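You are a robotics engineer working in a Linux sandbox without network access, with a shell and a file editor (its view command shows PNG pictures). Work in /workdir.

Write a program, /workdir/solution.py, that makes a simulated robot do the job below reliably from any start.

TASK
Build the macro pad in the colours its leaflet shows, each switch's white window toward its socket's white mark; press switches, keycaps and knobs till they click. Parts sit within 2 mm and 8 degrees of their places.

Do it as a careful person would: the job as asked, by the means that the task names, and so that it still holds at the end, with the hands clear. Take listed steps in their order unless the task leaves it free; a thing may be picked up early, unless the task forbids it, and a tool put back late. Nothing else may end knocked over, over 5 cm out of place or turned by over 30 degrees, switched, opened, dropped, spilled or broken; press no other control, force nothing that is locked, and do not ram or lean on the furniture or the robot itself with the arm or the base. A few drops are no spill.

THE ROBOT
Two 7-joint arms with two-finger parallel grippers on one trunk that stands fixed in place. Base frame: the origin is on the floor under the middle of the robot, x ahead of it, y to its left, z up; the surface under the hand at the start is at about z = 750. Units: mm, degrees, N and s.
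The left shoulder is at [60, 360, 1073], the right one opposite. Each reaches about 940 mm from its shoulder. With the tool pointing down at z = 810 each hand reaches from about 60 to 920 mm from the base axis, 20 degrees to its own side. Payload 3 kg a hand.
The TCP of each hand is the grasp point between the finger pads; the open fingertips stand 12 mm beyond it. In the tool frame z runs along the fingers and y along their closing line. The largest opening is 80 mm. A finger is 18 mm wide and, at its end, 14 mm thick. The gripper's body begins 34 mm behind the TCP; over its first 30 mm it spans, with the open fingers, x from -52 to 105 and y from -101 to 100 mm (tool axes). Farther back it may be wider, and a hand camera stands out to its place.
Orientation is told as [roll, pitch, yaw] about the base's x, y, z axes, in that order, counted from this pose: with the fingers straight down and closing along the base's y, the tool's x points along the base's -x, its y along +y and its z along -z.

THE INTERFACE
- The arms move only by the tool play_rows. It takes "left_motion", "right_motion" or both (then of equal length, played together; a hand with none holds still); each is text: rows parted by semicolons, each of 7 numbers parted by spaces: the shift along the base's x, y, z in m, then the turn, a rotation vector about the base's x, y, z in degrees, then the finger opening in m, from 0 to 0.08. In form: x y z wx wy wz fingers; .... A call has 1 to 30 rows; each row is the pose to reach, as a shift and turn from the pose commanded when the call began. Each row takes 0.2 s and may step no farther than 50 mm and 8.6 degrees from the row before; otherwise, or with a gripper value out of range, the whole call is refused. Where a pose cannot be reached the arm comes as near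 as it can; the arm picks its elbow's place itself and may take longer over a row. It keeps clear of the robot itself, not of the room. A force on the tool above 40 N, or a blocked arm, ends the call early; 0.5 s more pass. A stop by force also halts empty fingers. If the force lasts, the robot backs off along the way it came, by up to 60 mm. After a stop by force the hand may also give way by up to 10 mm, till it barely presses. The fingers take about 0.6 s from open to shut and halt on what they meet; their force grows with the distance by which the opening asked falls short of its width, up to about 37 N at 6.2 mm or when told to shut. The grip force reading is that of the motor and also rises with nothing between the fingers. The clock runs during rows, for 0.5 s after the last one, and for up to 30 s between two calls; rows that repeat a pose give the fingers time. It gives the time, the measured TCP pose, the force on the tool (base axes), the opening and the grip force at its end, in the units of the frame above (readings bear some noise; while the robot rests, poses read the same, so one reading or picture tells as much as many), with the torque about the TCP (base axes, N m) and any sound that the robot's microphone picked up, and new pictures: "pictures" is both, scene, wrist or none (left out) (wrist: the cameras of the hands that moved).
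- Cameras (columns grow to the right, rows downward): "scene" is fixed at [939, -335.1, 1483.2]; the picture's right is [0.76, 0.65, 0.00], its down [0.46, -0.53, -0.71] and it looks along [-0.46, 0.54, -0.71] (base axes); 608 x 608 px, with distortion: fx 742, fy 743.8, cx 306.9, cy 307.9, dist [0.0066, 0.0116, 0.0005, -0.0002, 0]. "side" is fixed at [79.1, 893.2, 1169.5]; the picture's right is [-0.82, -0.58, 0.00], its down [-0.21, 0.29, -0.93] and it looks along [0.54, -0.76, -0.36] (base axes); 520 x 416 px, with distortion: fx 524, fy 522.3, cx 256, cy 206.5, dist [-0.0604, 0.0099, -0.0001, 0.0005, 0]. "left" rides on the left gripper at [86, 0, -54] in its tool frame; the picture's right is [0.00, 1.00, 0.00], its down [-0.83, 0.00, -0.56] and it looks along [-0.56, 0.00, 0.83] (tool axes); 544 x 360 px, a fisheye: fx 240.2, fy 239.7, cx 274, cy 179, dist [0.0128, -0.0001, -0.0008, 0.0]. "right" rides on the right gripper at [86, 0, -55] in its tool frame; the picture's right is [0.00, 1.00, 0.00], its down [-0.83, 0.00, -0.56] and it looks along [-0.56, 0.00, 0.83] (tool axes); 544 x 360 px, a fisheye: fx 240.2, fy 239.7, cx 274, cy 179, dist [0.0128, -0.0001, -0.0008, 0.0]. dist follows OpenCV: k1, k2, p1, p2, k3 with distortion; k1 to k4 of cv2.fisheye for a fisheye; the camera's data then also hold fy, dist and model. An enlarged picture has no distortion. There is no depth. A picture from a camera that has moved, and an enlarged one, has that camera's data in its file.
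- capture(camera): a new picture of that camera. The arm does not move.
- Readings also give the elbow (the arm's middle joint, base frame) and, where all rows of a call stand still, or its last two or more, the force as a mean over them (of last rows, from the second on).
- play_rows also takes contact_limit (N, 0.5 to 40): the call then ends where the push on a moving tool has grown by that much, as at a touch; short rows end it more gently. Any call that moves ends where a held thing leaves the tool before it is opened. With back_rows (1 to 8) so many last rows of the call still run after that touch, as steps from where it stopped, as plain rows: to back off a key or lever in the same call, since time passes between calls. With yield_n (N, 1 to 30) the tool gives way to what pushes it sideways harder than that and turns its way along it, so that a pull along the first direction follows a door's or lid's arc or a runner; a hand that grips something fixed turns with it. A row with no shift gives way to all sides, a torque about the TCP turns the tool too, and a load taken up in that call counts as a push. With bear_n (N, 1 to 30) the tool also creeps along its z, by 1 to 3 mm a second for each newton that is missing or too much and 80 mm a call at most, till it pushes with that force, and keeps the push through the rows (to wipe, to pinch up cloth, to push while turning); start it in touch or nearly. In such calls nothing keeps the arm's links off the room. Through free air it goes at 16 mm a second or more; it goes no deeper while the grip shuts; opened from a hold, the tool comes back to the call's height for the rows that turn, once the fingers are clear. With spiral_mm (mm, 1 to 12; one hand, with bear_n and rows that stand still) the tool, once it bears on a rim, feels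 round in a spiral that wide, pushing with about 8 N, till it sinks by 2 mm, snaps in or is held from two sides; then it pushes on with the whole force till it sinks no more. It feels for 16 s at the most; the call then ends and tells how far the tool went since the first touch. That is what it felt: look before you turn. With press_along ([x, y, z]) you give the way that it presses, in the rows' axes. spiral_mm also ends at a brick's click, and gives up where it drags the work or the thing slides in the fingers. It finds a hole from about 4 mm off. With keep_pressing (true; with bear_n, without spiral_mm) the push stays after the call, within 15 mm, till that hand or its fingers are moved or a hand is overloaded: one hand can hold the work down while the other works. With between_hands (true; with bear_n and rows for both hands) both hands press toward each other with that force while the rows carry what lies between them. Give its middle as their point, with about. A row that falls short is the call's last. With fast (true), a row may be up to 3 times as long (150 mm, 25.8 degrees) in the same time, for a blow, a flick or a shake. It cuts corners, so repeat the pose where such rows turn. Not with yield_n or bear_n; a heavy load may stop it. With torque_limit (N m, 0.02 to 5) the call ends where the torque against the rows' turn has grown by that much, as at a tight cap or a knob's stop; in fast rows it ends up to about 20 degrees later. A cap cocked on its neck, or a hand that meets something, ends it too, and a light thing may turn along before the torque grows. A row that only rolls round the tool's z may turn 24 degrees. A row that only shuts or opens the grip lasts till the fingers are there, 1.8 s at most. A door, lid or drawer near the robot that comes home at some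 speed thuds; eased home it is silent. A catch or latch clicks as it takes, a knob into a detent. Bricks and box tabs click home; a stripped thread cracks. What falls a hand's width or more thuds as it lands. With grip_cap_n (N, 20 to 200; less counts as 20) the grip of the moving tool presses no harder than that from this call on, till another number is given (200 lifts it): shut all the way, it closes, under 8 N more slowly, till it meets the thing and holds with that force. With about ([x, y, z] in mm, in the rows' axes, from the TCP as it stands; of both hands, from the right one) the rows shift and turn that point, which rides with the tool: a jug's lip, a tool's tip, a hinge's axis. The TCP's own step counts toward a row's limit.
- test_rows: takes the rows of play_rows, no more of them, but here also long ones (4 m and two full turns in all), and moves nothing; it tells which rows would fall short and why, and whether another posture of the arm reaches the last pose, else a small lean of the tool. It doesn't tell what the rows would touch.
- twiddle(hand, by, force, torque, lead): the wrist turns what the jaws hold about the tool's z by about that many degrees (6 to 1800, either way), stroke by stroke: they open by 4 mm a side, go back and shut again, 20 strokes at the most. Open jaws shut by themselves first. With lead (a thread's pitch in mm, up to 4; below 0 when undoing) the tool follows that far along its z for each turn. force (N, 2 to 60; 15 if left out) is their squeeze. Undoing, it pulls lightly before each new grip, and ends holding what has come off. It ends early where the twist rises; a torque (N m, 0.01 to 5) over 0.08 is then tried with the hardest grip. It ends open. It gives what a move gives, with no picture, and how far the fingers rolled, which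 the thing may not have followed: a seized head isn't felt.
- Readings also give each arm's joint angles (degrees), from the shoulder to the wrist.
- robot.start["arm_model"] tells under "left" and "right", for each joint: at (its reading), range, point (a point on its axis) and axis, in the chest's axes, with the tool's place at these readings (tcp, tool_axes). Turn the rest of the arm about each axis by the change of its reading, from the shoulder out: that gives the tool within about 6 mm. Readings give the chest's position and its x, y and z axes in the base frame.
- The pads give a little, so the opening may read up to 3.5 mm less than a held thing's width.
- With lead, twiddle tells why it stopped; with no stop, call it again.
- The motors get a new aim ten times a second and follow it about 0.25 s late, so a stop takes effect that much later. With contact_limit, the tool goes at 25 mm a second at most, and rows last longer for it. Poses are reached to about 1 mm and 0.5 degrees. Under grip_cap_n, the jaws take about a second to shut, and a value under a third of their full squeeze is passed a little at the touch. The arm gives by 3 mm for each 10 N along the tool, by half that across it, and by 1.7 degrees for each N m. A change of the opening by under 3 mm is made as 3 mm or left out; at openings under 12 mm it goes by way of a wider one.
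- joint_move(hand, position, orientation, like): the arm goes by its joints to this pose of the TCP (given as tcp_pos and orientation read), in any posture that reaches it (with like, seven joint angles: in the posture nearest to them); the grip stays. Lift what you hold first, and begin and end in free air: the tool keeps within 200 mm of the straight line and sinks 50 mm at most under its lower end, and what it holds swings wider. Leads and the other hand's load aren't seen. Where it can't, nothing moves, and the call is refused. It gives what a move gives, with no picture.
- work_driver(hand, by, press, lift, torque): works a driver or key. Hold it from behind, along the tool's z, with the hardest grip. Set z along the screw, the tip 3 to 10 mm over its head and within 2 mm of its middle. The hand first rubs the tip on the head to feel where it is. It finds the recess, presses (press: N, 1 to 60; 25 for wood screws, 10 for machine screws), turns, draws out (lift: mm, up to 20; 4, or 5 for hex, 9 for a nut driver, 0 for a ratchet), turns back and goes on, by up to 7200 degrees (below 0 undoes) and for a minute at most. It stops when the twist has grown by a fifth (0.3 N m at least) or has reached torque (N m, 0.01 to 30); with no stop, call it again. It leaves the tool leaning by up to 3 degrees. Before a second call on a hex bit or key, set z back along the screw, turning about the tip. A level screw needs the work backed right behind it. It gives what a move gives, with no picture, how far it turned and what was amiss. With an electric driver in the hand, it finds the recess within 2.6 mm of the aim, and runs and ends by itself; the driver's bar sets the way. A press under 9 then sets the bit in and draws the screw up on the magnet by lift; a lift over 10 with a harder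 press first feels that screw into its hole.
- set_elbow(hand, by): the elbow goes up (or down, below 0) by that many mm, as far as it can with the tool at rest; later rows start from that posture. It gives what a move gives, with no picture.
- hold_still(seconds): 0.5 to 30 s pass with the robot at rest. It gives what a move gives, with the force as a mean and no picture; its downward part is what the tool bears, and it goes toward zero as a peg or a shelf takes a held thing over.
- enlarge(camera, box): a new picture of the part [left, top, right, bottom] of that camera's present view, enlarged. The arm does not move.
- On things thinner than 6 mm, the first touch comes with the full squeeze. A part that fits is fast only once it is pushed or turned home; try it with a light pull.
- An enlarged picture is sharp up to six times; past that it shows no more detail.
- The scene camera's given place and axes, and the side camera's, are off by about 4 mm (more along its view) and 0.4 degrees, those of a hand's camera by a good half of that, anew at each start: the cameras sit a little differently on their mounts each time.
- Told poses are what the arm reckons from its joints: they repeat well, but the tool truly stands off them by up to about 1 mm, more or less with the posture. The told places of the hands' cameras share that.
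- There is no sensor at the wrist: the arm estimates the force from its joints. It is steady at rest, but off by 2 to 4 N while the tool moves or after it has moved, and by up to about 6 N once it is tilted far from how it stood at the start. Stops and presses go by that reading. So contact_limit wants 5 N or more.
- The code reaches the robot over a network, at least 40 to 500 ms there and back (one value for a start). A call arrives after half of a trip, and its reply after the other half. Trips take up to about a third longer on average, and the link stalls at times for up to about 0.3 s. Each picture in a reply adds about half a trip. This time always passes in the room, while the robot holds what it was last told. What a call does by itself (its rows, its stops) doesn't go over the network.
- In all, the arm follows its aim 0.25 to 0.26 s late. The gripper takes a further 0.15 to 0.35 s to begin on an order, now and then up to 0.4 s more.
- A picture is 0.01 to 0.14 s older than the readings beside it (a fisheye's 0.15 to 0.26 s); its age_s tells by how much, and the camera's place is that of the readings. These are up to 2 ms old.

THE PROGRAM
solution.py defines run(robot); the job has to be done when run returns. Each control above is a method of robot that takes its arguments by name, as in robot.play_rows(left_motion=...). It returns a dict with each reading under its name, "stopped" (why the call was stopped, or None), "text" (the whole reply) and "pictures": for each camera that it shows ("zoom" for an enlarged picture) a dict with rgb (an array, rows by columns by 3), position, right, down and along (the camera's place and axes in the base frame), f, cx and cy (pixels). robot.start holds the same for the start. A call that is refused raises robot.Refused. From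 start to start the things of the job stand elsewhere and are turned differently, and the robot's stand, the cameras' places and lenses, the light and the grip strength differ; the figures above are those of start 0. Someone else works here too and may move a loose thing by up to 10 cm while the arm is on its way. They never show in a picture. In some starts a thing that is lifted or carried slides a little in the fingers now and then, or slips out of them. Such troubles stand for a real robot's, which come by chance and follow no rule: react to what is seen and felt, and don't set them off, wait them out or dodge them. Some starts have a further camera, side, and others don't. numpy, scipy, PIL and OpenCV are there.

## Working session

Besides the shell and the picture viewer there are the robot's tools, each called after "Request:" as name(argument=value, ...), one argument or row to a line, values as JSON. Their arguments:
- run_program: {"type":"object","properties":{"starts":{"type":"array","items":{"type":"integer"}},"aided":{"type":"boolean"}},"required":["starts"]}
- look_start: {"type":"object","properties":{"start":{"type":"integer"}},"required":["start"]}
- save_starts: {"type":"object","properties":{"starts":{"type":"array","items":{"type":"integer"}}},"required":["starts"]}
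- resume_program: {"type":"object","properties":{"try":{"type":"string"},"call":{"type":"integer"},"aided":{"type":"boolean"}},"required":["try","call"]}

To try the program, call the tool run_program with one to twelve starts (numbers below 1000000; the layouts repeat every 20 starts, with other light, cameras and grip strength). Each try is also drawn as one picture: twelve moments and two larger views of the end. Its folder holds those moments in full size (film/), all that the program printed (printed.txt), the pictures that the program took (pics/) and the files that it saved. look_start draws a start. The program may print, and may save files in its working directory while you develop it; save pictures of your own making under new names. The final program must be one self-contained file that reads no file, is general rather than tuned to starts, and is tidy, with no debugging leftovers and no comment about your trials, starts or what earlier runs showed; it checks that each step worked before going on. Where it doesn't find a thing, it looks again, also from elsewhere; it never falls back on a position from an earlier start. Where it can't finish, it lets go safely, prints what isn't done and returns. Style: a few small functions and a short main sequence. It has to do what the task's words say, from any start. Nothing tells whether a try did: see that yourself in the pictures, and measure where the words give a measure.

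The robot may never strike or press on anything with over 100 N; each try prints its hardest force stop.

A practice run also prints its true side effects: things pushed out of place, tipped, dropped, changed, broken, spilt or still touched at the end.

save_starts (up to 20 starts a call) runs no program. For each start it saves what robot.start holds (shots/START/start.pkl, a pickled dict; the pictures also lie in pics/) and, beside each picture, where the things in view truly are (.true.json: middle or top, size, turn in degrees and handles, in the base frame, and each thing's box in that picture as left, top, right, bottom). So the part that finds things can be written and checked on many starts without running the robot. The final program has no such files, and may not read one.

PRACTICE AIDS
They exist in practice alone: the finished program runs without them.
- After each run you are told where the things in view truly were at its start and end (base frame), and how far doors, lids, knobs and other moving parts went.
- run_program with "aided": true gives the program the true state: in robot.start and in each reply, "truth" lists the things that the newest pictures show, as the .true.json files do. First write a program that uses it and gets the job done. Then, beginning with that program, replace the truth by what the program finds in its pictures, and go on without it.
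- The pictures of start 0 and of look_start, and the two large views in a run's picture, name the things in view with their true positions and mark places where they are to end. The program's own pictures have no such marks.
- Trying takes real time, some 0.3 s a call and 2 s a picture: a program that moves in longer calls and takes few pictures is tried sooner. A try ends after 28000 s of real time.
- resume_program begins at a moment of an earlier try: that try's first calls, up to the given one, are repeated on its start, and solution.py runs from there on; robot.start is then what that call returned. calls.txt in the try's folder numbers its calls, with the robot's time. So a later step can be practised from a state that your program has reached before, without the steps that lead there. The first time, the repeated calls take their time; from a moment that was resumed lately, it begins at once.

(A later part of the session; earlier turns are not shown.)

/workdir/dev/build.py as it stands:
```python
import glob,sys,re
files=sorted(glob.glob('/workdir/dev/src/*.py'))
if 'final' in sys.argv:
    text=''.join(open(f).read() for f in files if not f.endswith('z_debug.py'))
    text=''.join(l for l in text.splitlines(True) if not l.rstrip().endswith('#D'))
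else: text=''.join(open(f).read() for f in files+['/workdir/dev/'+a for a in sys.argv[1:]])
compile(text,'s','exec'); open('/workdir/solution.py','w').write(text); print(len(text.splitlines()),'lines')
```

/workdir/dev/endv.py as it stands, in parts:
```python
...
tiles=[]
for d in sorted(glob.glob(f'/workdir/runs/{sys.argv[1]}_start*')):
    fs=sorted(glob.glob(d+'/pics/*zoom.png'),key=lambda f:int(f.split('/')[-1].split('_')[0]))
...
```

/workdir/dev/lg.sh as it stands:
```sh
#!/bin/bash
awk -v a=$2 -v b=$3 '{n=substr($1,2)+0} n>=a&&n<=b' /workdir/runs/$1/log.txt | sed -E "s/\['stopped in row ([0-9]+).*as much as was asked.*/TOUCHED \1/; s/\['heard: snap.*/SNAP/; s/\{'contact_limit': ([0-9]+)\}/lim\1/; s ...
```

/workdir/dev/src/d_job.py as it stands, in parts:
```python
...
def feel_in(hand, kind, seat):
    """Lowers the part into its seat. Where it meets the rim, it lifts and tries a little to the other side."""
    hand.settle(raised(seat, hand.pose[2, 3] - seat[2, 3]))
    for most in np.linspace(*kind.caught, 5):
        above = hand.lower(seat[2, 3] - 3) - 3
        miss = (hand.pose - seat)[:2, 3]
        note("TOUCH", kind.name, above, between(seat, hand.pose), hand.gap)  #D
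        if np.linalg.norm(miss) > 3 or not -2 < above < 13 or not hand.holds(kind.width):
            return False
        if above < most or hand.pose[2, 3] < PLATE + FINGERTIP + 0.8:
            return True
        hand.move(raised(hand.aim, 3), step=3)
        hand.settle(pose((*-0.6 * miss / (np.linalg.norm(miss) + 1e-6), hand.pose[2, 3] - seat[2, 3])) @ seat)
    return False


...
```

Request:
run_program(
  starts=[256,257,258,259,260,261,262,263,264,265,266,267],
)

```text
start 256: the program ran to its end; ended at 1141 s after 587 calls; force stops 1, the hardest at 40 N; side effects: none; picture: runs/048_start256/film.png
truly, at the start (base frame, mm): macro pad case middle [466.0, 1.0, 767.0], turned 75.0 degrees; red key switch middle [573.0, 325.0, 788.0], turned -88.0 degrees; white keycap middle [519.0, -186.0, 779.0], turned -90.0 degrees; red key switch middle [522.0, 273.0, 788.0], turned -88.0 degrees; yellow keycap middle [571.0, -235.0, 779.0], turned -90.0 degrees; red key switch middle [576.0, 225.0, 788.0], turned -88.0 degrees; orange keycap middle [519.0, -284.0, 779.0], turned -90.0 degrees; red key switch middle [526.0, 173.0, 788.0], turned -88.0 degrees; pink keycap middle [571.0, -137.0, 779.0], turned -90.0 degrees; blue key switch middle [521.0, 323.0, 788.0], turned -88.0 degrees; green keycap middle [571.0, -284.0, 779.0], turned -90.0 degrees; blue key switch middle [574.0, 275.0, 788.0], turned -88.0 degrees; teal keycap middle [519.0, -137.0, 779.0], turned -90.0 degrees; blue key switch middle [524.0, 223.0, 788.0], turned -88.0 degrees; purple keycap middle [571.0, -186.0, 779.0], turned -90.0 degrees; blue key switch middle [578.0, 175.0, 788.0], turned -88.0 degrees
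truly, at the end (base frame, mm): macro pad case middle [467.0, 1.0, 767.0], turned 76.0 degrees; red key switch middle [441.0, -27.0, 774.0], turned 76.0 degrees; white keycap middle [435.0, -53.0, 784.0], turned -14.0 degrees; red key switch middle [435.0, -53.0, 774.0], turned 76.0 degrees; yellow keycap middle [441.0, -27.0, 784.0], turned -14.0 degrees; red key switch middle [448.0, -1.0, 774.0], turned 76.0 degrees; orange keycap middle [448.0, -1.0, 784.0], turned -104.0 degrees; red key switch middle [454.0, 26.0, 774.0], turned 76.0 degrees; pink keycap middle [454.0, 26.0, 784.0], turned -104.0 degrees; blue key switch middle [476.0, -36.0, 774.0], turned 76.0 degrees; green keycap middle [470.0, -62.0, 784.0], turned -104.0 degrees; blue key switch middle [470.0, -62.0, 774.0], turned 76.0 degrees; teal keycap middle [476.0, -36.0, 784.0], turned -104.0 degrees; blue key switch middle [489.0, 17.0, 774.0], turned 76.0 degrees; purple keycap middle [483.0, -9.0, 784.0], turned -14.0 degrees; blue key switch middle [483.0, -9.0, 774.0], turned 76.0 degrees
The macro pad is built.

start 257: the program ran to its end; ended at 817 s after 526 calls; force stops 1, the hardest at 65 N; side effects: none; picture: runs/048_start257/film.png
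truly, at the start (base frame, mm): macro pad case middle [488.0, 122.0, 767.0], turned -38.0 degrees; red key switch middle [571.0, 430.0, 788.0], turned -90.0 degrees; white keycap middle [519.0, -86.0, 779.0], turned -90.0 degrees; red key switch middle [519.0, 380.0, 788.0], turned -90.0 degrees; yellow keycap middle [571.0, -135.0, 779.0], turned -90.0 degrees; red key switch middle [571.0, 330.0, 788.0], turned -90.0 degrees; orange keycap middle [519.0, -184.0, 779.0], turned -90.0 degrees; red key switch middle [519.0, 280.0, 788.0], turned -90.0 degrees; pink keycap middle [571.0, -37.0, 779.0], turned -90.0 degrees; blue key switch middle [519.0, 430.0, 788.0], turned -90.0 degrees; green keycap middle [571.0, -184.0, 779.0], turned -90.0 degrees; blue key switch middle [571.0, 380.0, 788.0], turned -90.0 degrees; teal keycap middle [519.0, -37.0, 779.0], turned -90.0 degrees; blue key switch middle [519.0, 330.0, 788.0], turned -90.0 degrees; purple keycap middle [571.0, -86.0, 779.0], turned -90.0 degrees; blue key switch middle [571.0, 280.0, 788.0], turned -90.0 degrees
truly, at the end (base frame, mm): macro pad case middle [488.0, 121.0, 767.0], turned -39.0 degrees; red key switch middle [474.0, 156.0, 774.0], turned -39.0 degrees; white keycap middle [453.0, 173.0, 784.0], turned -129.0 degrees; red key switch middle [453.0, 173.0, 774.0], turned -39.0 degrees; yellow keycap middle [474.0, 156.0, 784.0], turned 51.0 degrees; red key switch middle [495.0, 139.0, 774.0], turned -39.0 degrees; orange keycap middle [495.0, 139.0, 784.0], turned -39.0 degrees; red key switch middle [516.0, 122.0, 774.0], turned -39.0 degrees; pink keycap middle [516.0, 122.0, 784.0], turned -129.0 degrees; blue key switch middle [451.0, 128.0, 774.0], turned -39.0 degrees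; green keycap middle [430.0, 145.0, 784.0], turned -39.0 degrees; blue key switch middle [430.0, 145.0, 774.0], turned -39.0 degrees; teal keycap middle [451.0, 128.0, 784.0], turned -39.0 degrees; blue key switch middle [494.0, 94.0, 774.0], turned -39.0 degrees; purple keycap middle [473.0, 111.0, 784.0], turned 51.0 degrees; blue key switch middle [473.0, 111.0, 774.0], turned -39.0 degrees
The macro pad is built.

start 258: the program ran to its end; ended at 829 s after 535 calls; force stops 0; side effects: none; picture: runs/048_start258/film.png
truly, at the start (base frame, mm): macro pad case middle [509.0, 0.0, 767.0], turned -147.0 degrees; red key switch middle [573.0, 341.0, 788.0], turned -89.0 degrees; white keycap middle [519.0, -186.0, 779.0], turned -90.0 degrees; red key switch middle [522.0, 291.0, 788.0], turned -89.0 degrees; yellow keycap middle [571.0, -235.0, 779.0], turned -90.0 degrees; red key switch middle [574.0, 241.0, 788.0], turned -89.0 degrees; orange keycap middle [519.0, -284.0, 779.0], turned -90.0 degrees; red key switch middle [523.0, 191.0, 788.0], turned -89.0 degrees; pink keycap middle [571.0, -137.0, 779.0], turned -90.0 degrees; blue key switch middle [521.0, 341.0, 788.0], turned -89.0 degrees; green keycap middle [571.0, -284.0, 779.0], turned -90.0 degrees; blue key switch middle [574.0, 291.0, 788.0], turned -89.0 degrees; teal keycap middle [519.0, -137.0, 779.0], turned -90.0 degrees; blue key switch middle [522.0, 241.0, 788.0], turned -89.0 degrees; purple keycap middle [571.0, -186.0, 779.0], turned -90.0 degrees; blue key switch middle [575.0, 191.0, 788.0], turned -89.0 degrees
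truly, at the end (base frame, mm): macro pad case middle [509.0, 0.0, 767.0], turned -147.0 degrees; red key switch middle [502.0, -27.0, 774.0], turned -147.0 degrees; white keycap middle [569.0, 18.0, 784.0], turned -57.0 degrees; red key switch middle [569.0, 18.0, 774.0], turned -146.0 degrees; yellow keycap middle [547.0, 3.0, 784.0], turned -57.0 degrees; red key switch middle [547.0, 3.0, 774.0], turned -147.0 degrees; orange keycap middle [524.0, -12.0, 784.0], turned -147.0 degrees; red key switch middle [524.0, -12.0, 774.0], turned -147.0 degrees; pink keycap middle [502.0, -27.0, 784.0], turned -147.0 degrees; blue key switch middle [527.0, 33.0, 774.0], turned -146.0 degrees; green keycap middle [549.0, 48.0, 784.0], turned -147.0 degrees; blue key switch middle [549.0, 48.0, 774.0], turned -147.0 degrees; teal keycap middle [527.0, 33.0, 784.0], turned -146.0 degrees; blue key switch middle [482.0, 3.0, 774.0], turned -147.0 degrees; purple keycap middle [504.0, 18.0, 784.0], turned -57.0 degrees; blue key switch middle [504.0, 18.0, 774.0], turned -146.0 degrees
The macro pad is built.

start 259: the program ran to its end; ended at 939 s after 516 calls; force stops 0; side effects: none; picture: runs/048_start259/film.png
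truly, at the start (base frame, mm): macro pad case middle [478.0, 166.0, 767.0], turned 125.0 degrees; red key switch middle [574.0, 490.0, 788.0], turned -89.0 degrees; white keycap middle [519.0, -36.0, 779.0], turned -90.0 degrees; red key switch middle [523.0, 439.0, 788.0], turned -89.0 degrees; yellow keycap middle [571.0, -85.0, 779.0], turned -90.0 degrees; red key switch middle [575.0, 390.0, 788.0], turned -89.0 degrees; orange keycap middle [519.0, -134.0, 779.0], turned -90.0 degrees; red key switch middle [524.0, 339.0, 788.0], turned -89.0 degrees; pink keycap middle [571.0, 13.0, 779.0], turned -90.0 degrees; blue key switch middle [522.0, 489.0, 788.0], turned -89.0 degrees; green keycap middle [571.0, -134.0, 779.0], turned -90.0 degrees; blue key switch middle [575.0, 440.0, 788.0], turned -89.0 degrees; teal keycap middle [519.0, 13.0, 779.0], turned -90.0 degrees; blue key switch middle [523.0, 389.0, 788.0], turned -89.0 degrees; purple keycap middle [571.0, -36.0, 779.0], turned -90.0 degrees; blue key switch middle [576.0, 340.0, 788.0], turned -89.0 degrees
truly, at the end (base frame, mm): macro pad case middle [478.0, 167.0, 767.0], turned 125.0 degrees; red key switch middle [482.0, 130.0, 774.0], turned 125.0 degrees; white keycap middle [498.0, 108.0, 784.0], turned -145.0 degrees; red key switch middle [498.0, 108.0, 774.0], turned 125.0 degrees; yellow keycap middle [482.0, 130.0, 784.0], turned 35.0 degrees; red key switch middle [467.0, 152.0, 774.0], turned 125.0 degrees; orange keycap middle [467.0, 152.0, 784.0], turned 35.0 degrees; red key switch middle [451.0, 174.0, 774.0], turned 125.0 degrees; pink keycap middle [451.0, 174.0, 784.0], turned -55.0 degrees; blue key switch middle [480.0, 194.0, 774.0], turned 126.0 degrees; green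 keycap middle [527.0, 128.0, 784.0], turned -55.0 degrees; blue key switch middle [527.0, 128.0, 774.0], turned 125.0 degrees; teal keycap middle [512.0, 150.0, 784.0], turned -55.0 degrees; blue key switch middle [496.0, 172.0, 774.0], turned 126.0 degrees; purple keycap middle [496.0, 172.0, 784.0], turned -144.0 degrees; blue key switch middle [512.0, 150.0, 774.0], turned 125.0 degrees
The macro pad is built.

start 260: the program ran to its end; ended at 801 s after 516 calls; force stops 0; side effects: none; picture: runs/048_start260/film.png
truly, at the start (base frame, mm): macro pad case middle [561.0, 205.0, 767.0], turned -82.0 degrees; red key switch middle [621.0, 530.0, 788.0], turned -90.0 degrees; white keycap middle [569.0, 14.0, 779.0], turned -90.0 degrees; red key switch middle [569.0, 480.0, 788.0], turned -90.0 degrees; yellow keycap middle [621.0, -35.0, 779.0], turned -90.0 degrees; red key switch middle [621.0, 430.0, 788.0], turned -90.0 degrees; orange keycap middle [569.0, -84.0, 779.0], turned -90.0 degrees; red key switch middle [569.0, 380.0, 788.0], turned -90.0 degrees; pink keycap middle [621.0, 63.0, 779.0], turned -90.0 degrees; blue key switch middle [569.0, 530.0, 788.0], turned -90.0 degrees; green keycap middle [621.0, -84.0, 779.0], turned -90.0 degrees; blue key switch middle [621.0, 480.0, 788.0], turned -90.0 degrees; teal keycap middle [569.0, 63.0, 779.0], turned -90.0 degrees; blue key switch middle [569.0, 430.0, 788.0], turned -90.0 degrees; purple keycap middle [621.0, 14.0, 779.0], turned -90.0 degrees; blue key switch middle [621.0, 380.0, 788.0], turned -90.0 degrees
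truly, at the end (base frame, mm): macro pad case middle [561.0, 205.0, 767.0], turned -82.0 degrees; red key switch middle [578.0, 213.0, 774.0], turned -82.0 degrees; white keycap middle [570.0, 267.0, 784.0], turned -172.0 degrees; red key switch middle [574.0, 240.0, 774.0], turned -82.0 degrees; yellow keycap middle [574.0, 240.0, 784.0], turned -172.0 degrees; red key switch middle [570.0, 267.0, 774.0], turned -82.0 degrees; orange keycap middle [578.0, 213.0, 784.0], turned -172.0 degrees; red key switch middle [582.0, 187.0, 774.0], turned -82.0 degrees; pink keycap middle [582.0, 187.0, 784.0], turned -171.0 degrees; blue key switch middle [546.0, 181.0, 774.0], turned -82.0 degrees; green keycap middle [534.0, 261.0, 784.0], turned -82.0 degrees; blue key switch middle [542.0, 208.0, 774.0], turned -82.0 degrees; teal keycap middle [538.0, 235.0, 784.0], turned -171.0 degrees; blue key switch middle [538.0, 235.0, 774.0], turned -83.0 degrees; purple keycap middle [542.0, 208.0, 784.0], turned -172.0 degrees; blue key switch middle [534.0, 261.0, 774.0], turned -82.0 degrees
The macro pad is built.

start 261: the program ran to its end; ended at 1037 s after 568 calls; force stops 1, the hardest at 40 N; side effects: none; picture: runs/048_start261/film.png
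truly, at the start (base frame, mm): macro pad case middle [513.0, 109.0, 767.0], turned 111.0 degrees; red key switch middle [571.0, 430.0, 788.0], turned -90.0 degrees; white keycap middle [519.0, -86.0, 779.0], turned -90.0 degrees; red key switch middle [519.0, 380.0, 788.0], turned -90.0 degrees; yellow keycap middle [571.0, -135.0, 779.0], turned -90.0 degrees; red key switch middle [571.0, 330.0, 788.0], turned -90.0 degrees; orange keycap middle [519.0, -184.0, 779.0], turned -90.0 degrees; red key switch middle [519.0, 280.0, 788.0], turned -90.0 degrees; pink keycap middle [571.0, -37.0, 779.0], turned -90.0 degrees; blue key switch middle [519.0, 430.0, 788.0], turned -90.0 degrees; green keycap middle [571.0, -184.0, 779.0], turned -90.0 degrees; blue key switch middle [571.0, 380.0, 788.0], turned -90.0 degrees; teal keycap middle [519.0, -37.0, 779.0], turned -90.0 degrees; blue key switch middle [519.0, 330.0, 788.0], turned -90.0 degrees; purple keycap middle [571.0, -86.0, 779.0], turned -90.0 degrees; blue key switch middle [571.0, 280.0, 788.0], turned -90.0 degrees
truly, at the end (base frame, mm): macro pad case middle [513.0, 110.0, 767.0], turned 112.0 degrees; red key switch middle [498.0, 98.0, 774.0], turned 112.0 degrees; white keycap middle [518.0, 47.0, 784.0], turned 21.0 degrees; red key switch middle [518.0, 47.0, 774.0], turned 112.0 degrees; yellow keycap middle [508.0, 72.0, 784.0], turned 21.0 degrees; red key switch middle [508.0, 72.0, 774.0], turned 112.0 degrees; orange keycap middle [498.0, 98.0, 784.0], turned -69.0 degrees; red key switch middle [488.0, 123.0, 774.0], turned 112.0 degrees; pink keycap middle [488.0, 123.0, 784.0], turned -69.0 degrees; blue key switch middle [522.0, 136.0, 774.0], turned 112.0 degrees; green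 keycap middle [551.0, 61.0, 784.0], turned -69.0 degrees; blue key switch middle [532.0, 111.0, 774.0], turned 112.0 degrees; teal keycap middle [541.0, 86.0, 784.0], turned -68.0 degrees; blue key switch middle [541.0, 86.0, 774.0], turned 112.0 degrees; purple keycap middle [532.0, 111.0, 784.0], turned -159.0 degrees; blue key switch middle [551.0, 61.0, 774.0], turned 111.0 degrees
The macro pad is built.

start 262: the program ran to its end; ended at 846 s after 536 calls; force stops 0; side effects: none; picture: runs/048_start262/film.png
truly, at the start (base frame, mm): macro pad case middle [612.0, 36.0, 767.0], turned -1.0 degrees; red key switch middle [671.0, 380.0, 788.0], turned -90.0 degrees; white keycap middle [623.0, -132.0, 779.0], turned -90.0 degrees; red key switch middle [619.0, 330.0, 788.0], turned -90.0 degrees; yellow keycap middle [675.0, -181.0, 779.0], turned -90.0 degrees; red key switch middle [671.0, 280.0, 788.0], turned -90.0 degrees; orange keycap middle [623.0, -230.0, 779.0], turned -90.0 degrees; red key switch middle [619.0, 230.0, 788.0], turned -90.0 degrees; pink keycap middle [675.0, -83.0, 779.0], turned -90.0 degrees; blue key switch middle [619.0, 380.0, 788.0], turned -90.0 degrees; green keycap middle [675.0, -230.0, 779.0], turned -90.0 degrees; blue key switch middle [671.0, 330.0, 788.0], turned -90.0 degrees; teal keycap middle [623.0, -83.0, 779.0], turned -90.0 degrees; blue key switch middle [619.0, 280.0, 788.0], turned -90.0 degrees; purple keycap middle [675.0, -132.0, 779.0], turned -90.0 degrees; blue key switch middle [671.0, 230.0, 788.0], turned -90.0 degrees
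truly, at the end (base frame, mm): macro pad case middle [613.0, 36.0, 767.0], turned -1.0 degrees; red key switch middle [580.0, 54.0, 774.0], turned -1.0 degrees; white keycap middle [553.0, 55.0, 784.0], turned -91.0 degrees; red key switch middle [553.0, 55.0, 774.0], turned -1.0 degrees; yellow keycap middle [580.0, 54.0, 784.0], turned -91.0 degrees; red key switch middle [607.0, 54.0, 774.0], turned -1.0 degrees; orange keycap middle [607.0, 54.0, 784.0], turned 179.0 degrees; red key switch middle [634.0, 53.0, 774.0], turned -1.0 degrees; pink keycap middle [634.0, 53.0, 784.0], turned -91.0 degrees; blue key switch middle [579.0, 18.0, 774.0], turned -1.0 degrees; green keycap middle [552.0, 19.0, 784.0], turned 179.0 degrees; blue key switch middle [552.0, 19.0, 774.0], turned -1.0 degrees; teal keycap middle [579.0, 18.0, 784.0], turned 179.0 degrees; blue key switch middle [633.0, 17.0, 774.0], turned -1.0 degrees; purple keycap middle [606.0, 18.0, 784.0], turned -91.0 degrees; blue key switch middle [606.0, 18.0, 774.0], turned -1.0 degrees
The macro pad is built.

start 263: the program ran to its end; ended at 1041 s after 550 calls; force stops 0; side effects: none; picture: runs/048_start263/film.png
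truly, at the start (base frame, mm): macro pad case middle [580.0, 100.0, 767.0], turned 79.0 degrees; red key switch middle [621.0, 430.0, 788.0], turned -90.0 degrees; white keycap middle [575.0, -104.0, 779.0], turned -89.0 degrees; red key switch middle [569.0, 380.0, 788.0], turned -90.0 degrees; yellow keycap middle [627.0, -152.0, 779.0], turned -89.0 degrees; red key switch middle [621.0, 330.0, 788.0], turned -90.0 degrees; orange keycap middle [576.0, -202.0, 779.0], turned -89.0 degrees; red key switch middle [569.0, 280.0, 788.0], turned -90.0 degrees; pink keycap middle [626.0, -55.0, 779.0], turned -89.0 degrees; blue key switch middle [569.0, 430.0, 788.0], turned -90.0 degrees; green keycap middle [628.0, -201.0, 779.0], turned -89.0 degrees; blue key switch middle [621.0, 380.0, 788.0], turned -90.0 degrees; teal keycap middle [574.0, -55.0, 779.0], turned -89.0 degrees; blue key switch middle [569.0, 330.0, 788.0], turned -90.0 degrees; purple keycap middle [627.0, -104.0, 779.0], turned -89.0 degrees; blue key switch middle [621.0, 280.0, 788.0], turned -90.0 degrees
truly, at the end (base frame, mm): macro pad case middle [580.0, 102.0, 767.0], turned 79.0 degrees; red key switch middle [561.0, 99.0, 774.0], turned 79.0 degrees; white keycap middle [551.0, 46.0, 784.0], turned -101.0 degrees; red key switch middle [556.0, 73.0, 774.0], turned 79.0 degrees; yellow keycap middle [556.0, 73.0, 784.0], turned -101.0 degrees; red key switch middle [551.0, 46.0, 774.0], turned 80.0 degrees; orange keycap middle [561.0, 99.0, 784.0], turned -101.0 degrees; red key switch middle [566.0, 126.0, 774.0], turned 79.0 degrees; pink keycap middle [566.0, 126.0, 784.0], turned -11.0 degrees; blue key switch middle [592.0, 66.0, 774.0], turned 79.0 degrees; green keycap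 middle [587.0, 39.0, 784.0], turned -101.0 degrees; blue key switch middle [587.0, 39.0, 774.0], turned 79.0 degrees; teal keycap middle [592.0, 66.0, 784.0], turned -102.0 degrees; blue key switch middle [602.0, 119.0, 774.0], turned 79.0 degrees; purple keycap middle [597.0, 92.0, 784.0], turned -11.0 degrees; blue key switch middle [597.0, 92.0, 774.0], turned 79.0 degrees
The macro pad is built.

start 264: the program ran to its end; ended at 847 s after 525 calls; force stops 0; side effects: none; picture: runs/048_start264/film.png
truly, at the start (base frame, mm): macro pad case middle [533.0, 191.0, 767.0], turned -167.0 degrees; red key switch middle [621.0, 530.0, 788.0], turned -90.0 degrees; white keycap middle [569.0, 14.0, 779.0], turned -90.0 degrees; red key switch middle [569.0, 480.0, 788.0], turned -90.0 degrees; yellow keycap middle [621.0, -35.0, 779.0], turned -90.0 degrees; red key switch middle [621.0, 430.0, 788.0], turned -90.0 degrees; orange keycap middle [569.0, -84.0, 779.0], turned -90.0 degrees; red key switch middle [569.0, 380.0, 788.0], turned -90.0 degrees; pink keycap middle [621.0, 63.0, 779.0], turned -90.0 degrees; blue key switch middle [569.0, 530.0, 788.0], turned -90.0 degrees; green keycap middle [621.0, -84.0, 779.0], turned -90.0 degrees; blue key switch middle [621.0, 480.0, 788.0], turned -90.0 degrees; teal keycap middle [569.0, 63.0, 779.0], turned -90.0 degrees; blue key switch middle [569.0, 430.0, 788.0], turned -90.0 degrees; purple keycap middle [621.0, 14.0, 779.0], turned -90.0 degrees; blue key switch middle [621.0, 380.0, 788.0], turned -90.0 degrees
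truly, at the end (base frame, mm): macro pad case middle [533.0, 191.0, 767.0], turned -167.0 degrees; red key switch middle [543.0, 175.0, 774.0], turned -167.0 degrees; white keycap middle [595.0, 187.0, 784.0], turned -77.0 degrees; red key switch middle [516.0, 169.0, 774.0], turned -167.0 degrees; yellow keycap middle [569.0, 181.0, 784.0], turned 12.0 degrees; red key switch middle [595.0, 187.0, 774.0], turned -167.0 degrees; orange keycap middle [543.0, 175.0, 784.0], turned 12.0 degrees; red key switch middle [569.0, 181.0, 774.0], turned -167.0 degrees; pink keycap middle [516.0, 169.0, 784.0], turned 13.0 degrees; blue key switch middle [508.0, 204.0, 774.0], turned -167.0 degrees; green keycap middle [587.0, 222.0, 784.0], turned 12.0 degrees; blue key switch middle [561.0, 216.0, 774.0], turned -167.0 degrees; teal keycap middle [561.0, 216.0, 784.0], turned 12.0 degrees; blue key switch middle [535.0, 210.0, 774.0], turned -167.0 degrees; purple keycap middle [535.0, 210.0, 784.0], turned 12.0 degrees; blue key switch middle [587.0, 222.0, 774.0], turned -168.0 degrees
The macro pad is built.

start 265: the program ran to its end; ended at 827 s after 511 calls; force stops 0; side effects: none; picture: runs/048_start265/film.png
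truly, at the start (base frame, mm): macro pad case middle [613.0, 219.0, 767.0], turned -104.0 degrees; red key switch middle [671.0, 530.0, 788.0], turned -90.0 degrees; white keycap middle [619.0, 14.0, 779.0], turned -90.0 degrees; red key switch middle [619.0, 480.0, 788.0], turned -90.0 degrees; yellow keycap middle [671.0, -35.0, 779.0], turned -90.0 degrees; red key switch middle [671.0, 430.0, 788.0], turned -90.0 degrees; orange keycap middle [619.0, -84.0, 779.0], turned -90.0 degrees; red key switch middle [619.0, 380.0, 788.0], turned -90.0 degrees; pink keycap middle [671.0, 63.0, 779.0], turned -90.0 degrees; blue key switch middle [619.0, 530.0, 788.0], turned -90.0 degrees; green keycap middle [671.0, -84.0, 779.0], turned -90.0 degrees; blue key switch middle [671.0, 480.0, 788.0], turned -90.0 degrees; teal keycap middle [619.0, 63.0, 779.0], turned -90.0 degrees; blue key switch middle [619.0, 430.0, 788.0], turned -90.0 degrees; purple keycap middle [671.0, 14.0, 779.0], turned -90.0 degrees; blue key switch middle [671.0, 380.0, 788.0], turned -90.0 degrees
truly, at the end (base frame, mm): macro pad case middle [613.0, 218.0, 767.0], turned -104.0 degrees; red key switch middle [638.0, 246.0, 774.0], turned -104.0 degrees; white keycap middle [645.0, 272.0, 784.0], turned 166.0 degrees; red key switch middle [626.0, 193.0, 774.0], turned -104.0 degrees; yellow keycap middle [638.0, 246.0, 784.0], turned 166.0 degrees; red key switch middle [632.0, 219.0, 774.0], turned -104.0 degrees; orange keycap middle [632.0, 219.0, 784.0], turned -104.0 degrees; red key switch middle [645.0, 272.0, 774.0], turned -104.0 degrees; pink keycap middle [626.0, 193.0, 784.0], turned 167.0 degrees; blue key switch middle [591.0, 202.0, 774.0], turned -104.0 degrees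; green keycap middle [610.0, 280.0, 784.0], turned -104.0 degrees; blue key switch middle [610.0, 280.0, 774.0], turned -104.0 degrees; teal keycap middle [603.0, 254.0, 784.0], turned -104.0 degrees; blue key switch middle [597.0, 228.0, 774.0], turned -104.0 degrees; purple keycap middle [597.0, 228.0, 784.0], turned 166.0 degrees; blue key switch middle [603.0, 254.0, 774.0], turned -104.0 degrees
The macro pad is built.

start 266: the program ran to its end; ended at 933 s after 550 calls; force stops 0; side effects: none; picture: runs/048_start266/film.png
truly, at the start (base frame, mm): macro pad case middle [531.0, 139.0, 767.0], turned 163.0 degrees; red key switch middle [621.0, 430.0, 788.0], turned -90.0 degrees; white keycap middle [569.0, -86.0, 779.0], turned -90.0 degrees; red key switch middle [569.0, 380.0, 788.0], turned -90.0 degrees; yellow keycap middle [621.0, -135.0, 779.0], turned -90.0 degrees; red key switch middle [621.0, 330.0, 788.0], turned -90.0 degrees; orange keycap middle [569.0, -184.0, 779.0], turned -90.0 degrees; red key switch middle [569.0, 280.0, 788.0], turned -90.0 degrees; pink keycap middle [621.0, -37.0, 779.0], turned -90.0 degrees; blue key switch middle [569.0, 430.0, 788.0], turned -90.0 degrees; green keycap middle [621.0, -184.0, 779.0], turned -90.0 degrees; blue key switch middle [621.0, 380.0, 788.0], turned -90.0 degrees; teal keycap middle [569.0, -37.0, 779.0], turned -90.0 degrees; blue key switch middle [569.0, 330.0, 788.0], turned -90.0 degrees; purple keycap middle [621.0, -86.0, 779.0], turned -90.0 degrees; blue key switch middle [621.0, 280.0, 788.0], turned -90.0 degrees
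truly, at the end (base frame, mm): macro pad case middle [531.0, 139.0, 767.0], turned 163.0 degrees; red key switch middle [583.0, 104.0, 774.0], turned 163.0 degrees; white keycap middle [583.0, 104.0, 784.0], turned -107.0 degrees; red key switch middle [557.0, 112.0, 774.0], turned 163.0 degrees; yellow keycap middle [557.0, 112.0, 784.0], turned -16.0 degrees; red key switch middle [531.0, 120.0, 774.0], turned 163.0 degrees; orange keycap middle [531.0, 120.0, 784.0], turned -17.0 degrees; red key switch middle [506.0, 127.0, 774.0], turned 163.0 degrees; pink keycap middle [506.0, 127.0, 784.0], turned -16.0 degrees; blue key switch middle [568.0, 146.0, 774.0], turned 163.0 degrees; green keycap middle [594.0, 139.0, 784.0], turned -17.0 degrees; blue key switch middle [594.0, 139.0, 774.0], turned 163.0 degrees; teal keycap middle [568.0, 146.0, 784.0], turned -17.0 degrees; blue key switch middle [516.0, 162.0, 774.0], turned 163.0 degrees; purple keycap middle [542.0, 154.0, 784.0], turned -17.0 degrees; blue key switch middle [542.0, 154.0, 774.0], turned 163.0 degrees
The macro pad is built.

start 267: the program ran to its end; ended at 822 s after 532 calls; force stops 1, the hardest at 48 N; side effects: none; picture: runs/048_start267/film.png
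truly, at the start (base frame, mm): macro pad case middle [507.0, 134.0, 767.0], turned -37.0 degrees; red key switch middle [571.0, 430.0, 788.0], turned -90.0 degrees; white keycap middle [519.0, -86.0, 779.0], turned -90.0 degrees; red key switch middle [519.0, 380.0, 788.0], turned -90.0 degrees; yellow keycap middle [571.0, -135.0, 779.0], turned -90.0 degrees; red key switch middle [571.0, 330.0, 788.0], turned -90.0 degrees; orange keycap middle [519.0, -184.0, 779.0], turned -90.0 degrees; red key switch middle [519.0, 280.0, 788.0], turned -90.0 degrees; pink keycap middle [571.0, -37.0, 779.0], turned -90.0 degrees; blue key switch middle [519.0, 430.0, 788.0], turned -90.0 degrees; green keycap middle [571.0, -184.0, 779.0], turned -90.0 degrees; blue key switch middle [571.0, 380.0, 788.0], turned -90.0 degrees; teal keycap middle [519.0, -37.0, 779.0], turned -90.0 degrees; blue key switch middle [519.0, 330.0, 788.0], turned -90.0 degrees; purple keycap middle [571.0, -86.0, 779.0], turned -90.0 degrees; blue key switch middle [571.0, 280.0, 788.0], turned -90.0 degrees
truly, at the end (base frame, mm): macro pad case middle [507.0, 134.0, 767.0], turned -37.0 degrees; red key switch middle [491.0, 169.0, 774.0], turned -37.0 degrees; white keycap middle [470.0, 185.0, 784.0], turned -127.0 degrees; red key switch middle [470.0, 185.0, 774.0], turned -37.0 degrees; yellow keycap middle [491.0, 169.0, 784.0], turned 53.0 degrees; red key switch middle [513.0, 152.0, 774.0], turned -37.0 degrees; orange keycap middle [513.0, 152.0, 784.0], turned -37.0 degrees; red key switch middle [534.0, 136.0, 774.0], turned -37.0 degrees; pink keycap middle [534.0, 136.0, 784.0], turned -127.0 degrees; blue key switch middle [470.0, 140.0, 774.0], turned -37.0 degrees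; green keycap middle [448.0, 156.0, 784.0], turned -38.0 degrees; blue key switch middle [448.0, 156.0, 774.0], turned -37.0 degrees; teal keycap middle [470.0, 140.0, 784.0], turned -37.0 degrees; blue key switch middle [513.0, 107.0, 774.0], turned -37.0 degrees; purple keycap middle [491.0, 124.0, 784.0], turned 53.0 degrees; blue key switch middle [491.0, 124.0, 774.0], turned -37.0 degrees
The macro pad is built.
```

```bash
cd /workdir/runs && rm -rf ../dev/src_v57_backup && cp -r ../dev/src ../dev/src_v57_backup; for d in 048_*; do echo "$d rounds $(grep -c ===== $d/log.txt) touch $(grep -c TOUCH $d/log.txt) press $(grep -c PRESS $d/log.txt) $(grep -oE 'DROP [a-z]+ [a-z]+|MISSED|BLOCKED|REFUSED|SITS|ROOM|DRAG|TURN|LYING' $d/log.txt | uniq -c | tr -s ' \n' ' ') minheld $(grep ' in hand ' $d/log.txt | awk '{print $(NF-1)}' | sort -n | head -3 | tr '\n' ' ') stop $(grep 'passed its limit' $d/log.txt | cut -d' ' -f1)"; done; n=$(grep 'passed its limit' 048_start257/log.txt | cut -d' ' -f1 | tr -d '#'); cd ../dev; ./lg.sh 048_start257 $((n-7)) $((n+2)) 170
```

```text
048_start256 rounds 20 touch 18 press 31  1 LYING 1 TURN 2 LYING 1 TURN 1 LYING  minheld 0.67 0.74 0.75  stop #254
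048_start257 rounds 18 touch 21 press 29  minheld 0.75 0.75 0.75  stop #213
048_start258 rounds 18 touch 25 press 32  minheld 0.66 0.69 0.75  stop 
048_start259 rounds 18 touch 18 press 34  minheld 0.73 0.74 0.74  stop 
048_start260 rounds 18 touch 20 press 32  1 LYING  minheld 0.69 0.71 0.72  stop 
048_start261 rounds 19 touch 18 press 35  1 DROP purple keycap 1 LYING  minheld 0.67 0.69 0.73  stop #109
048_start262 rounds 18 touch 20 press 43  minheld 0.74 0.75 0.76  stop 
048_start263 rounds 18 touch 19 press 39  minheld 0.76 0.77 0.80  stop 
048_start264 rounds 18 touch 19 press 36  minheld 0.62 0.67 0.68  stop 
048_start265 rounds 18 touch 19 press 32  minheld 0.74 0.75 0.76  stop 
048_start266 rounds 18 touch 20 press 38  minheld 0.69 0.71 0.75  stop 
048_start267 rounds 18 touch 19 press 38  minheld 0.71 0.72 0.73  stop #285
#206. l [572.1 280.3 798.0|r0.1 p0.1 y-90.5] err [-0.05 -0.07  0.41] gap 19.0 F [2.9, 0.8, -0.4] lim7 
#207. l [572.1 280.3 798.0|r0.1 p0.1 y-90.5] err [-0.05 -0.07  0.41] gap 14.7 F [2.9, 0.8, -0.5] {'grip_cap_n': 200} 
#207 held [0.49 -0.44 -10.83|r-0.1 p-0.1 y0.1] 14.7
#208. l [571.9 280.2 823.9|r0.1 p0.1 y-90.4] err [-0.25 -0.17 -0.1 ] gap 14.7 F [2.3, 0.3, 0.0]  
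#209. l [472.2 110.3 828.1|r-0.2 p0.2 y-39.1] err [-0.24  0.08  0.57] gap 14.7 F [1.3, 1.1, -0.5]  
#210 track [488.89 120.42 772.58|r0.0 p0.0 y-38.9] 0.89
#211. l [472.3 110.5 797.9|r-0.2 p0.2 y-39.1] err [-0.24  0.01  0.19] gap 14.7 F [0.9, 0.9, 1.4] lim10 
#212 in hand [0.11 0.46 0.06|r0.0 p0.4 y-0.0] 0.84 14.7
#213. l [471.9 110.7 785.3|r-0.1 p0.2 y-39.1] err [-0.64  0.21  4.84] gap 14.7 F [1.7, -0.6, 1.7] lim7 ['stopped in row 10 (left hand): the force on the tool passed its l
#213 TOUCH switch 1.65 [-0.44 0.23 1.66|r-0.1 p0.6 y-0.2] 14.7
#214. l [472.2 110.8 785.3|r-0.0 p0.1 y-39.1] err [0.3 0.1 0. ] gap 19.7 F [2.7, 0.6, 0.3]  
#215. l [473.0 110.7 803.6|r0.1 p0.0 y-39.0] err [ 0.08  0.51 -0.28] gap 19.7 F [2.2, 0.8, -0.5]  
```

```bash
cd /workdir/dev && python - <<'EOF'
import glob,re,collections
C=collections.defaultdict(list); tot=collections.Counter()
for f in sorted(glob.glob('/workdir/runs/0[234]*_start*/log.txt')):
    run=f.split('/')[3]
    if run<'021': continue
    L=open(f).read().splitlines(); kind=''
    for i,l in enumerate(L):
        if '=====' in l: kind=l.split()[3]
        if ' TOUCH ' in l: tot[kind]+=1
        m=re.search(r'passed its limit at (\d+)',l)
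        if m:
            nx=L[i+1].split()[1] if i+1<len(L) else ''; opt=re.search(r"\{'(\w+)': (\d+)",l)
            C[(kind,nx,opt.group(0) if opt else '')].append((int(m.group(1)),run[:3]+'_'+run[9:]+l.split()[0]))
print(tot)
for k,v in sorted(C.items()): print(k,len(v),[x[0] for x in sorted(v)[::-1][:12]],[x[1] for x in sorted(v)[::-1][:3]])
EOF
grep "^#213  " ../runs/048_start257/log.txt | cut -c100-500
```

```text
Counter({'switch': 742, 'keycap': 678, 'knob': 158, '': 6})
('keycap', '.', '') 20 [59, 52, 51, 51, 51, 50, 49, 49, 48, 48, 48, 46] ['025_5#2784', '025_3#398', '025_3#449']
('keycap', '.', "{'contact_limit': 10") 1 [40] ['025_4#644']
('keycap', '.', "{'contact_limit': 7") 3 [40, 40, 40] ['028_6#766', '028_6#710', '028_3#3059']
('keycap', 'BLOCKED', "{'contact_limit': 7") 11 [48, 47, 47, 44, 44, 44, 42, 40, 40, 40, 40] ['025_4#2306', '025_4#827', '025_3#406']
('keycap', 'LYING', '') 1 [52] ['025_5#2788']
('keycap', 'PRESS', "{'bear_n': 22") 4 [53, 51, 43, 40] ['027_10#807', '031_230#460', '025_10#316']
('keycap', 'PRESS', "{'bear_n': 27") 2 [48, 40] ['048_267#285', '022_112#265']
('keycap', 'rough', '') 3 [40, 40, 40] ['025_5#2782', '025_11#2552', '025_11#1538']
('knob', '.', "{'contact_limit': 10") 1 [40] ['025_1#3495']
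('switch', '.', '') 26 [55, 54, 52, 52, 51, 51, 51, 51, 50, 50, 50, 49] ['025_5#281', '025_5#265', '025_5#419']
('switch', '.', "{'contact_limit': 7") 3 [50, 40, 40] ['025_8#532', '048_256#254', '021_7#565']
('switch', 'MISSED', '') 2 [104, 40] ['032_312#730', '025_11#518']
('switch', 'PRESS', "{'bear_n': 22") 2 [40, 40] ['028_3#188', '025_11#156']
('switch', 'PRESS', "{'contact_limit': 14") 1 [102] ['028_3#187']
('switch', 'TOUCH', "{'contact_limit': 7") 6 [65, 40, 40, 40, 40, 40] ['048_257#213', '031_231#131', '031_221#194']
('switch', 'TURN', '') 1 [71] ['032_312#757']
 -0.6, 1.7] {'contact_limit': 7} ['stopped in row 10 (left hand): the force on the tool passed its limit at 65 N (the readings are from after the']
```

```bash
cd /workdir/dev && ./lg.sh 048_start257 217 220 130; for x in "031_start231 131" "031_start221 194" "048_start261 109"; do set -- $x; grep "^#$2 " ../runs/$1/log.txt | sed -E 's/\(left hand\): the force on the tool//' | cut -c1-190; done; ./lg.sh 048_start256 236 258 150 | grep -v option
```

```text
#217. l [473.8 110.1 795.5|r0.1 p0.0 y-39.1] err [ 0.88 -0.09 14.55] gap 0.0 F [1.7, 0.6, 0.7] lim14 SNAP
#217 PRESS switch 14 True 0.62
#218. l [473.2 110.6 829.3|r0.1 p0.0 y-39.0] err [-0.6  0.5 -0.2] gap 0.0 F [2.5, 0.8, -0.2]  
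#218 ===== blue switch (21, -18)
#219. l [488.2 120.1 1030.2|r0.2 p19.7 y-0.0] err [-0.69 -0.32  0.2 ] gap 0.0 F [1.5, 0.6, 0.5]  
#220 find_pad [488.45 120.17 773.06|r0.0 p0.0 y-39.0] 0.84
#131    . l t234 [468.40 178.70 785.60|r-0.1 p0.0 y-102.7] err [0.21 1.11 4.74] gap 14.80 F [-0.9, -0.5, -0.8] {'contact_limit': 7} ['stopped in row 10  passed its limit at 40 N (the reading
#131 TOUCH switch 1.81 [-0.01 -0.29 1.81|r-0.1 p0.2 y0.1] 14.80
#194    . l t303 [541.20 85.20 785.10|r0.1 p-0.3 y-68.8] err [ 0.2  -0.99  4.88] gap 14.40 F [1.7, 0.8, 1.5] {'contact_limit': 7} ['stopped in row 10  passed its limit at 40 N (the readings 
#194 TOUCH switch 1.59 [0.51 -0.51 1.59|r0.1 p-0.0 y-0.4] 14.40
#109    . l t199 [498.70 96.90 785.10|r-0.1 p-0.1 y-68.2] err [-0.1 -0.3  0.1] gap 22.30 F [-1.2, 0.0, 1.8]  ['stopped in row 1  passed its limit at 40 N (the readings are from after the ']
#236. l [615.0 173.9 851.9|r-0.3 p-0.1 y0.2] err [0.   0.9  0.47] gap 40.0 F [-1.2, 0.1, 1.4]  
#238. l [586.1 138.9 851.7|r-0.4 p-0.1 y-79.8] err [0.02 0.37 0.27] gap 40.0 F [-0.6, -0.2, 2.1]  
#240. l [601.7 200.3 851.8|r-0.2 p0.1 y50.0] err [-0.8   0.49  0.37] gap 40.0 F [-0.8, -0.9, 1.4]  
#241 LYING [578.17 174.88 789.88|r0.0 p0.0 y0.0] 0.84 tilt 1.25
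#241 TRUTH []
#242. l [369.3 50.6 1030.6|r-0.1 p19.9 y0.1] err [-0.7  0.6  0.6] gap 40.0 F [-0.1, -0.4, 1.7]  
#243 free [ 7.36  2.55 10.2   3.6   3.61  1.07  8.37  3.35  1.45  0.1 ]
#243 plans [(0, 0, 0, 17), (0, 0, 3, 23), (0, 0, -3, 23), (165, 0, 0, 25), (15, 0, 0, 28), (0, 0, 6, 29)]
#244. l [578.1 175.9 824.0|r0.0 p-0.1 y3.0] err [-0.07  1.02  0.  ] gap 22.1 F [-0.3, -0.5, 2.5]  
#245. l [578.0 175.7 824.1|r0.0 p-0.1 y3.0] err [-0.17  0.82  0.1 ] gap 22.1 F [-0.4, -0.7, 2.5] lim10 
#246. l [578.5 174.7 824.1|r0.0 p-0.1 y2.9] err [0.15 0.64 0.2 ] gap 22.1 F [-0.4, -0.7, 2.5]  
#247. l [578.2 174.4 798.0|r0.0 p-0.1 y3.0] err [-0.15  0.34  0.32] gap 22.1 F [-0.4, -0.7, 2.1] lim7 
#248. l [578.2 174.4 798.0|r0.0 p-0.1 y3.0] err [-0.15  0.34  0.2 ] gap 22.1 F [-0.6, -0.7, 2.1]  
#249. l [578.2 174.4 798.0|r0.0 p-0.1 y3.5] err [-0.15  0.34  0.2 ] gap 14.8 F [-0.6, -0.5, 2.1] {'grip_cap_n': 20} 
#249 TURN [578.2 174.4 798.0|r0.0 p-0.1 y3.5] 0.92
#250. l [578.2 174.5 799.1|r0.0 p-0.1 y3.5] err [-0.17  0.92  0.3 ] gap 14.8 F [-0.2, -0.6, 0.9] lim10 
#251. l [578.3 173.9 829.4|r0.0 p-0.1 y3.5] err [-0.07  0.32  0.6 ] gap 14.8 F [-0.7, -0.6, 1.2] lim10 
#252. l [339.8 150.2 824.5|r0.0 p1.0 y-54.7] err [-0.2  0.2  0.5] gap 14.8 F [1.1, -2.0, 2.1]  
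#253. l [339.0 150.6 780.7|r0.0 p1.0 y-54.7] err [-1.   0.6 -0.3] gap 14.8 F [-0.1, -0.4, 1.2] lim10 
#254. l [339.5 150.6 769.6|r0.0 p1.0 y-54.7] err [-0.5  0.6 10.3] gap 14.8 F [-0.4, -1.3, 1.5] lim7 ['stopped in row 8 (left hand): the force on the t
#255. l [339.4 150.6 769.7|r0.0 p1.0 y-54.7] err [-0.1  0.   0.1] gap 19.8 F [-0.5, -1.3, 1.8]  
#255 ===== blue switch (-6, -18)
#256. l [339.8 150.4 824.3|r0.0 p1.0 y-54.7] err [ 0.3 -0.2  0.3] gap 19.8 F [-0.2, -1.0, 2.0]  
#257. l [467.3 1.1 1029.8|r-0.1 p19.8 y-0.1] err [ 0.68 -0.35 -0.2 ] gap 19.8 F [0.5, 0.5, 2.5]  
#258 find_pad [466.36 1.25 772.3|r0.0 p0.0 y76.0] 0.94
```

```bash
cd /workdir/dev && ./lg.sh 048_start256 226 235 150; grep -E "LYING|=====|TURN|option|fine" ../runs/048_start256/log.txt | awk '{n=substr($1,2)+0} n>255&&n<335' | cut -c1-100
```

```text
#226. l [475.4 -35.4 802.8|r-0.1 p0.2 y-104.0] err [-0.41  0.26 -1.12] gap 19.5 F [0.4, -0.8, 1.5]  
#227. l [475.6 -35.5 802.9|r-0.1 p0.2 y-104.0] err [-0.21  0.16 -1.02] gap 0.0 F [0.3, -0.7, 1.4]  
#228. l [476.0 -36.4 795.5|r0.1 p0.0 y-104.0] err [ 0.19 -0.74 13.56] gap 0.0 F [-0.1, -0.9, 1.6] lim14 SNAP
#228 PRESS switch 14 True 0.58
#229. l [475.6 -36.2 829.7|r0.1 p0.1 y-104.1] err [-0.4  0.2  0.2] gap 0.0 F [-0.2, -0.9, 1.0]  
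#229 ===== blue switch (-6, -18)
#230. l [465.5 1.1 1030.1|r-0.0 p20.0 y0.2] err [-0.82  0.38  0.1 ] gap 0.0 F [0.6, -0.4, 0.9]  
#231 find_pad [466.65 1.45 772.53|r0.0 p0.0 y76.0] 0.94
#232. l [500.0 324.7 1030.5|r-0.0 p20.0 y0.2] err [0.  0.7 0.5] gap 0.0 F [-1.1, -0.3, 1.2]  
#233 sightings blue trays [(64, 580, 173), (51, 525, 222)]
#234. l [624.6 173.7 840.3|r-0.3 p-0.1 y0.2] err [-0.4  0.7 -0.4] gap 40.0 F [-0.1, -0.1, 0.7]  
#235 rough [578.62 174.72 785.7|r0.0 p0.0 y-87.0] 0.83
#235   option 0 2276.64 0.47 -4.29
#235   option 180 2262.36 0.47 -4.29
#268 LYING [339.35 150.60 761.60|r0.0 p0.0 y0.0] 0.87 tilt 0.24
#268   option 0 2116.56 0.06 100.00
#268   option 180 26.17 0.06 100.00
#271 fine [339.42 150.52 758.33|r0.0 p0.0 y-144.6] 0.88
#288 ===== blue switch (21, -18)
#295   option 0 2147.10 0.27 42.71
#295   option 180 128.20 0.27 42.71
#298 fine [524.30 222.86 786.72|r0.0 p0.0 y-88.1] 0.87
#316 ===== white keycap (-60, 18)
#323   option 0 7.42 0.00 86.06
#323   option 90 28.06 0.12 44.49
#323   option 180 12.24 0.00 40.16
#323   option 270 103.81 0.12 44.49
#326 fine [518.67 -185.55 774.26|r0.0 p0.0 y0.1] 0.83
```

```bash
cd /workdir/dev && python - <<'EOF'
import glob,re,numpy as np
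np.set_printoptions(precision=1,suppress=True,linewidth=200)
Z=[];E=[]
for f in sorted(glob.glob('/workdir/runs/0[34]*_start*/log.txt')):
    L=open(f).read().splitlines()
    for i,l in enumerate(L):
        if ' TOUCH switch' in l:
            p=L[i-1]; z=float(p.split('[')[1].split('|')[0].split()[2]); last=not any('TOUCH' in x for x in L[i+1:i+6])
            Z.append((z,float(l.split()[3]),'stopped' in p,last,'snap' in p))
        if "'contact_limit': 7" in l and 'stopped' not in l: E.append(float(l.split('err [')[1].split(']')[0].split()[2]))
Z=np.array(Z); A=Z[(Z[:,3]>0)&(Z[:,1]<5)]; print(len(Z),len(A),'z',np.percentile(A[:,0],[0,2,10,25,50,75,90,98,100]),'above',np.percentile(A[:,1],[0,2,10,25,50,75,90,98,100]),'stopped',A[:,2].mean(),'snap',A[:,4].mean())
print('not last',np.sort(Z[Z[:,3]==0][:,1])); print('free err z',np.percentile(E,[1,10,50,90,99]))
EOF
```

```text
365 316 z [784.2 784.4 784.7 784.8 785.  785.2 785.5 786.  786.2] above [-0.   0.4  0.8  1.1  1.4  1.7  2.1  2.7  3.5] stopped 1.0 snap 0.0
not last [2.3 2.3 2.4 2.4 2.4 2.4 2.4 2.5 2.5 2.6 2.7 2.8 2.8 3.1 3.2 3.2 3.3 3.3 3.3 3.4 3.4 3.4 3.5 3.5 3.5 3.5 3.5 3.8 3.8 3.9 3.9 3.9 4.  4.  4.2 4.3 4.3 4.3 4.4 4.5 4.5 4.5 4.6 4.6 4.7 4.7 4.7 4.9 5.3]
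free err z [-0.8 -0.3  0.2  0.8  5.1]
```

```bash
cd /workdir/dev && sed -i 's/above = hand.lower(seat\[2, 3\] - 3) - 3/above = hand.lower(seat[2, 3] - 3, step=1.2) - 3/' src/d_job.py && python build.py && cat > fin.py <<'EOF'
import cv2,glob,sys,numpy as np
T=[]
for d in sorted(glob.glob(f'/workdir/runs/{sys.argv[1]}_start*')):
    im=cv2.imread(d+'/final.jpg'); k=min(330/im.shape[1],260/im.shape[0]); im=cv2.resize(im,None,fx=k,fy=k,interpolation=cv2.INTER_AREA)
    t=np.zeros((260,330,3),np.uint8); t[:im.shape[0],:im.shape[1]]=im; t=np.uint8(255*(t/255)**.75); cv2.putText(t,d[-3:],(5,18),0,.6,(0,255,255)); T.append(t)
cv2.imwrite('m.png',np.vstack([np.hstack(T[i:i+4]) for i in range(0,12,4)]))
EOF
python fin.py 048; cat > sumlog.sh <<'EOF'
#!/bin/bash
cd /workdir/runs; for d in $1_*; do echo "${d:9} rounds $(grep -c ===== $d/log.txt) touch $(grep -c TOUCH $d/log.txt) clicks $(grep -c 'PRESS.*True' $d/log.txt) $(grep -oE 'DROP [a-z]+ [a-z]+|MISSED|BLOCKED|REFUSED|SITS|ROOM|DRAG|TURN|LYING' $d/log.txt | uniq -c | tr -s ' \n' ' ') minheld $(grep ' in hand ' $d/log.txt | awk '{print $(NF-1)}' | sort -n | head -2 | tr '\n' ' ') stop $(grep 'passed its limit' $d/log.txt | cut -d' ' -f1 | tr '\n' ' ')"; done
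EOF
chmod +x sumlog.sh; ./sumlog.sh 048 | cut -c1-40 | tr '\n' ';'
```

```text
1253 lines
256 rounds 20 touch 18 clicks 18  1 LYIN;257 rounds 18 touch 21 clicks 18  minhel;258 rounds 18 touch 25 clicks 18  minhel;259 rounds 18 touch 18 clicks 18  minhel;260 rounds 18 touch 20 clicks 18  1 LYIN;261 rounds 19 touch 18 clicks 18  1 DROP;262 rounds 18 touch 20 clicks 18  minhel;263 rounds 18 touch 19 clicks 18  minhel;264 rounds 18 touch 19 clicks 18  minhel;265 rounds 18 touch 19 clicks 18  minhel;266 rounds 18 touch 20 clicks 18  minhel;267 rounds 18 touch 19 clicks 18  minhel;
```

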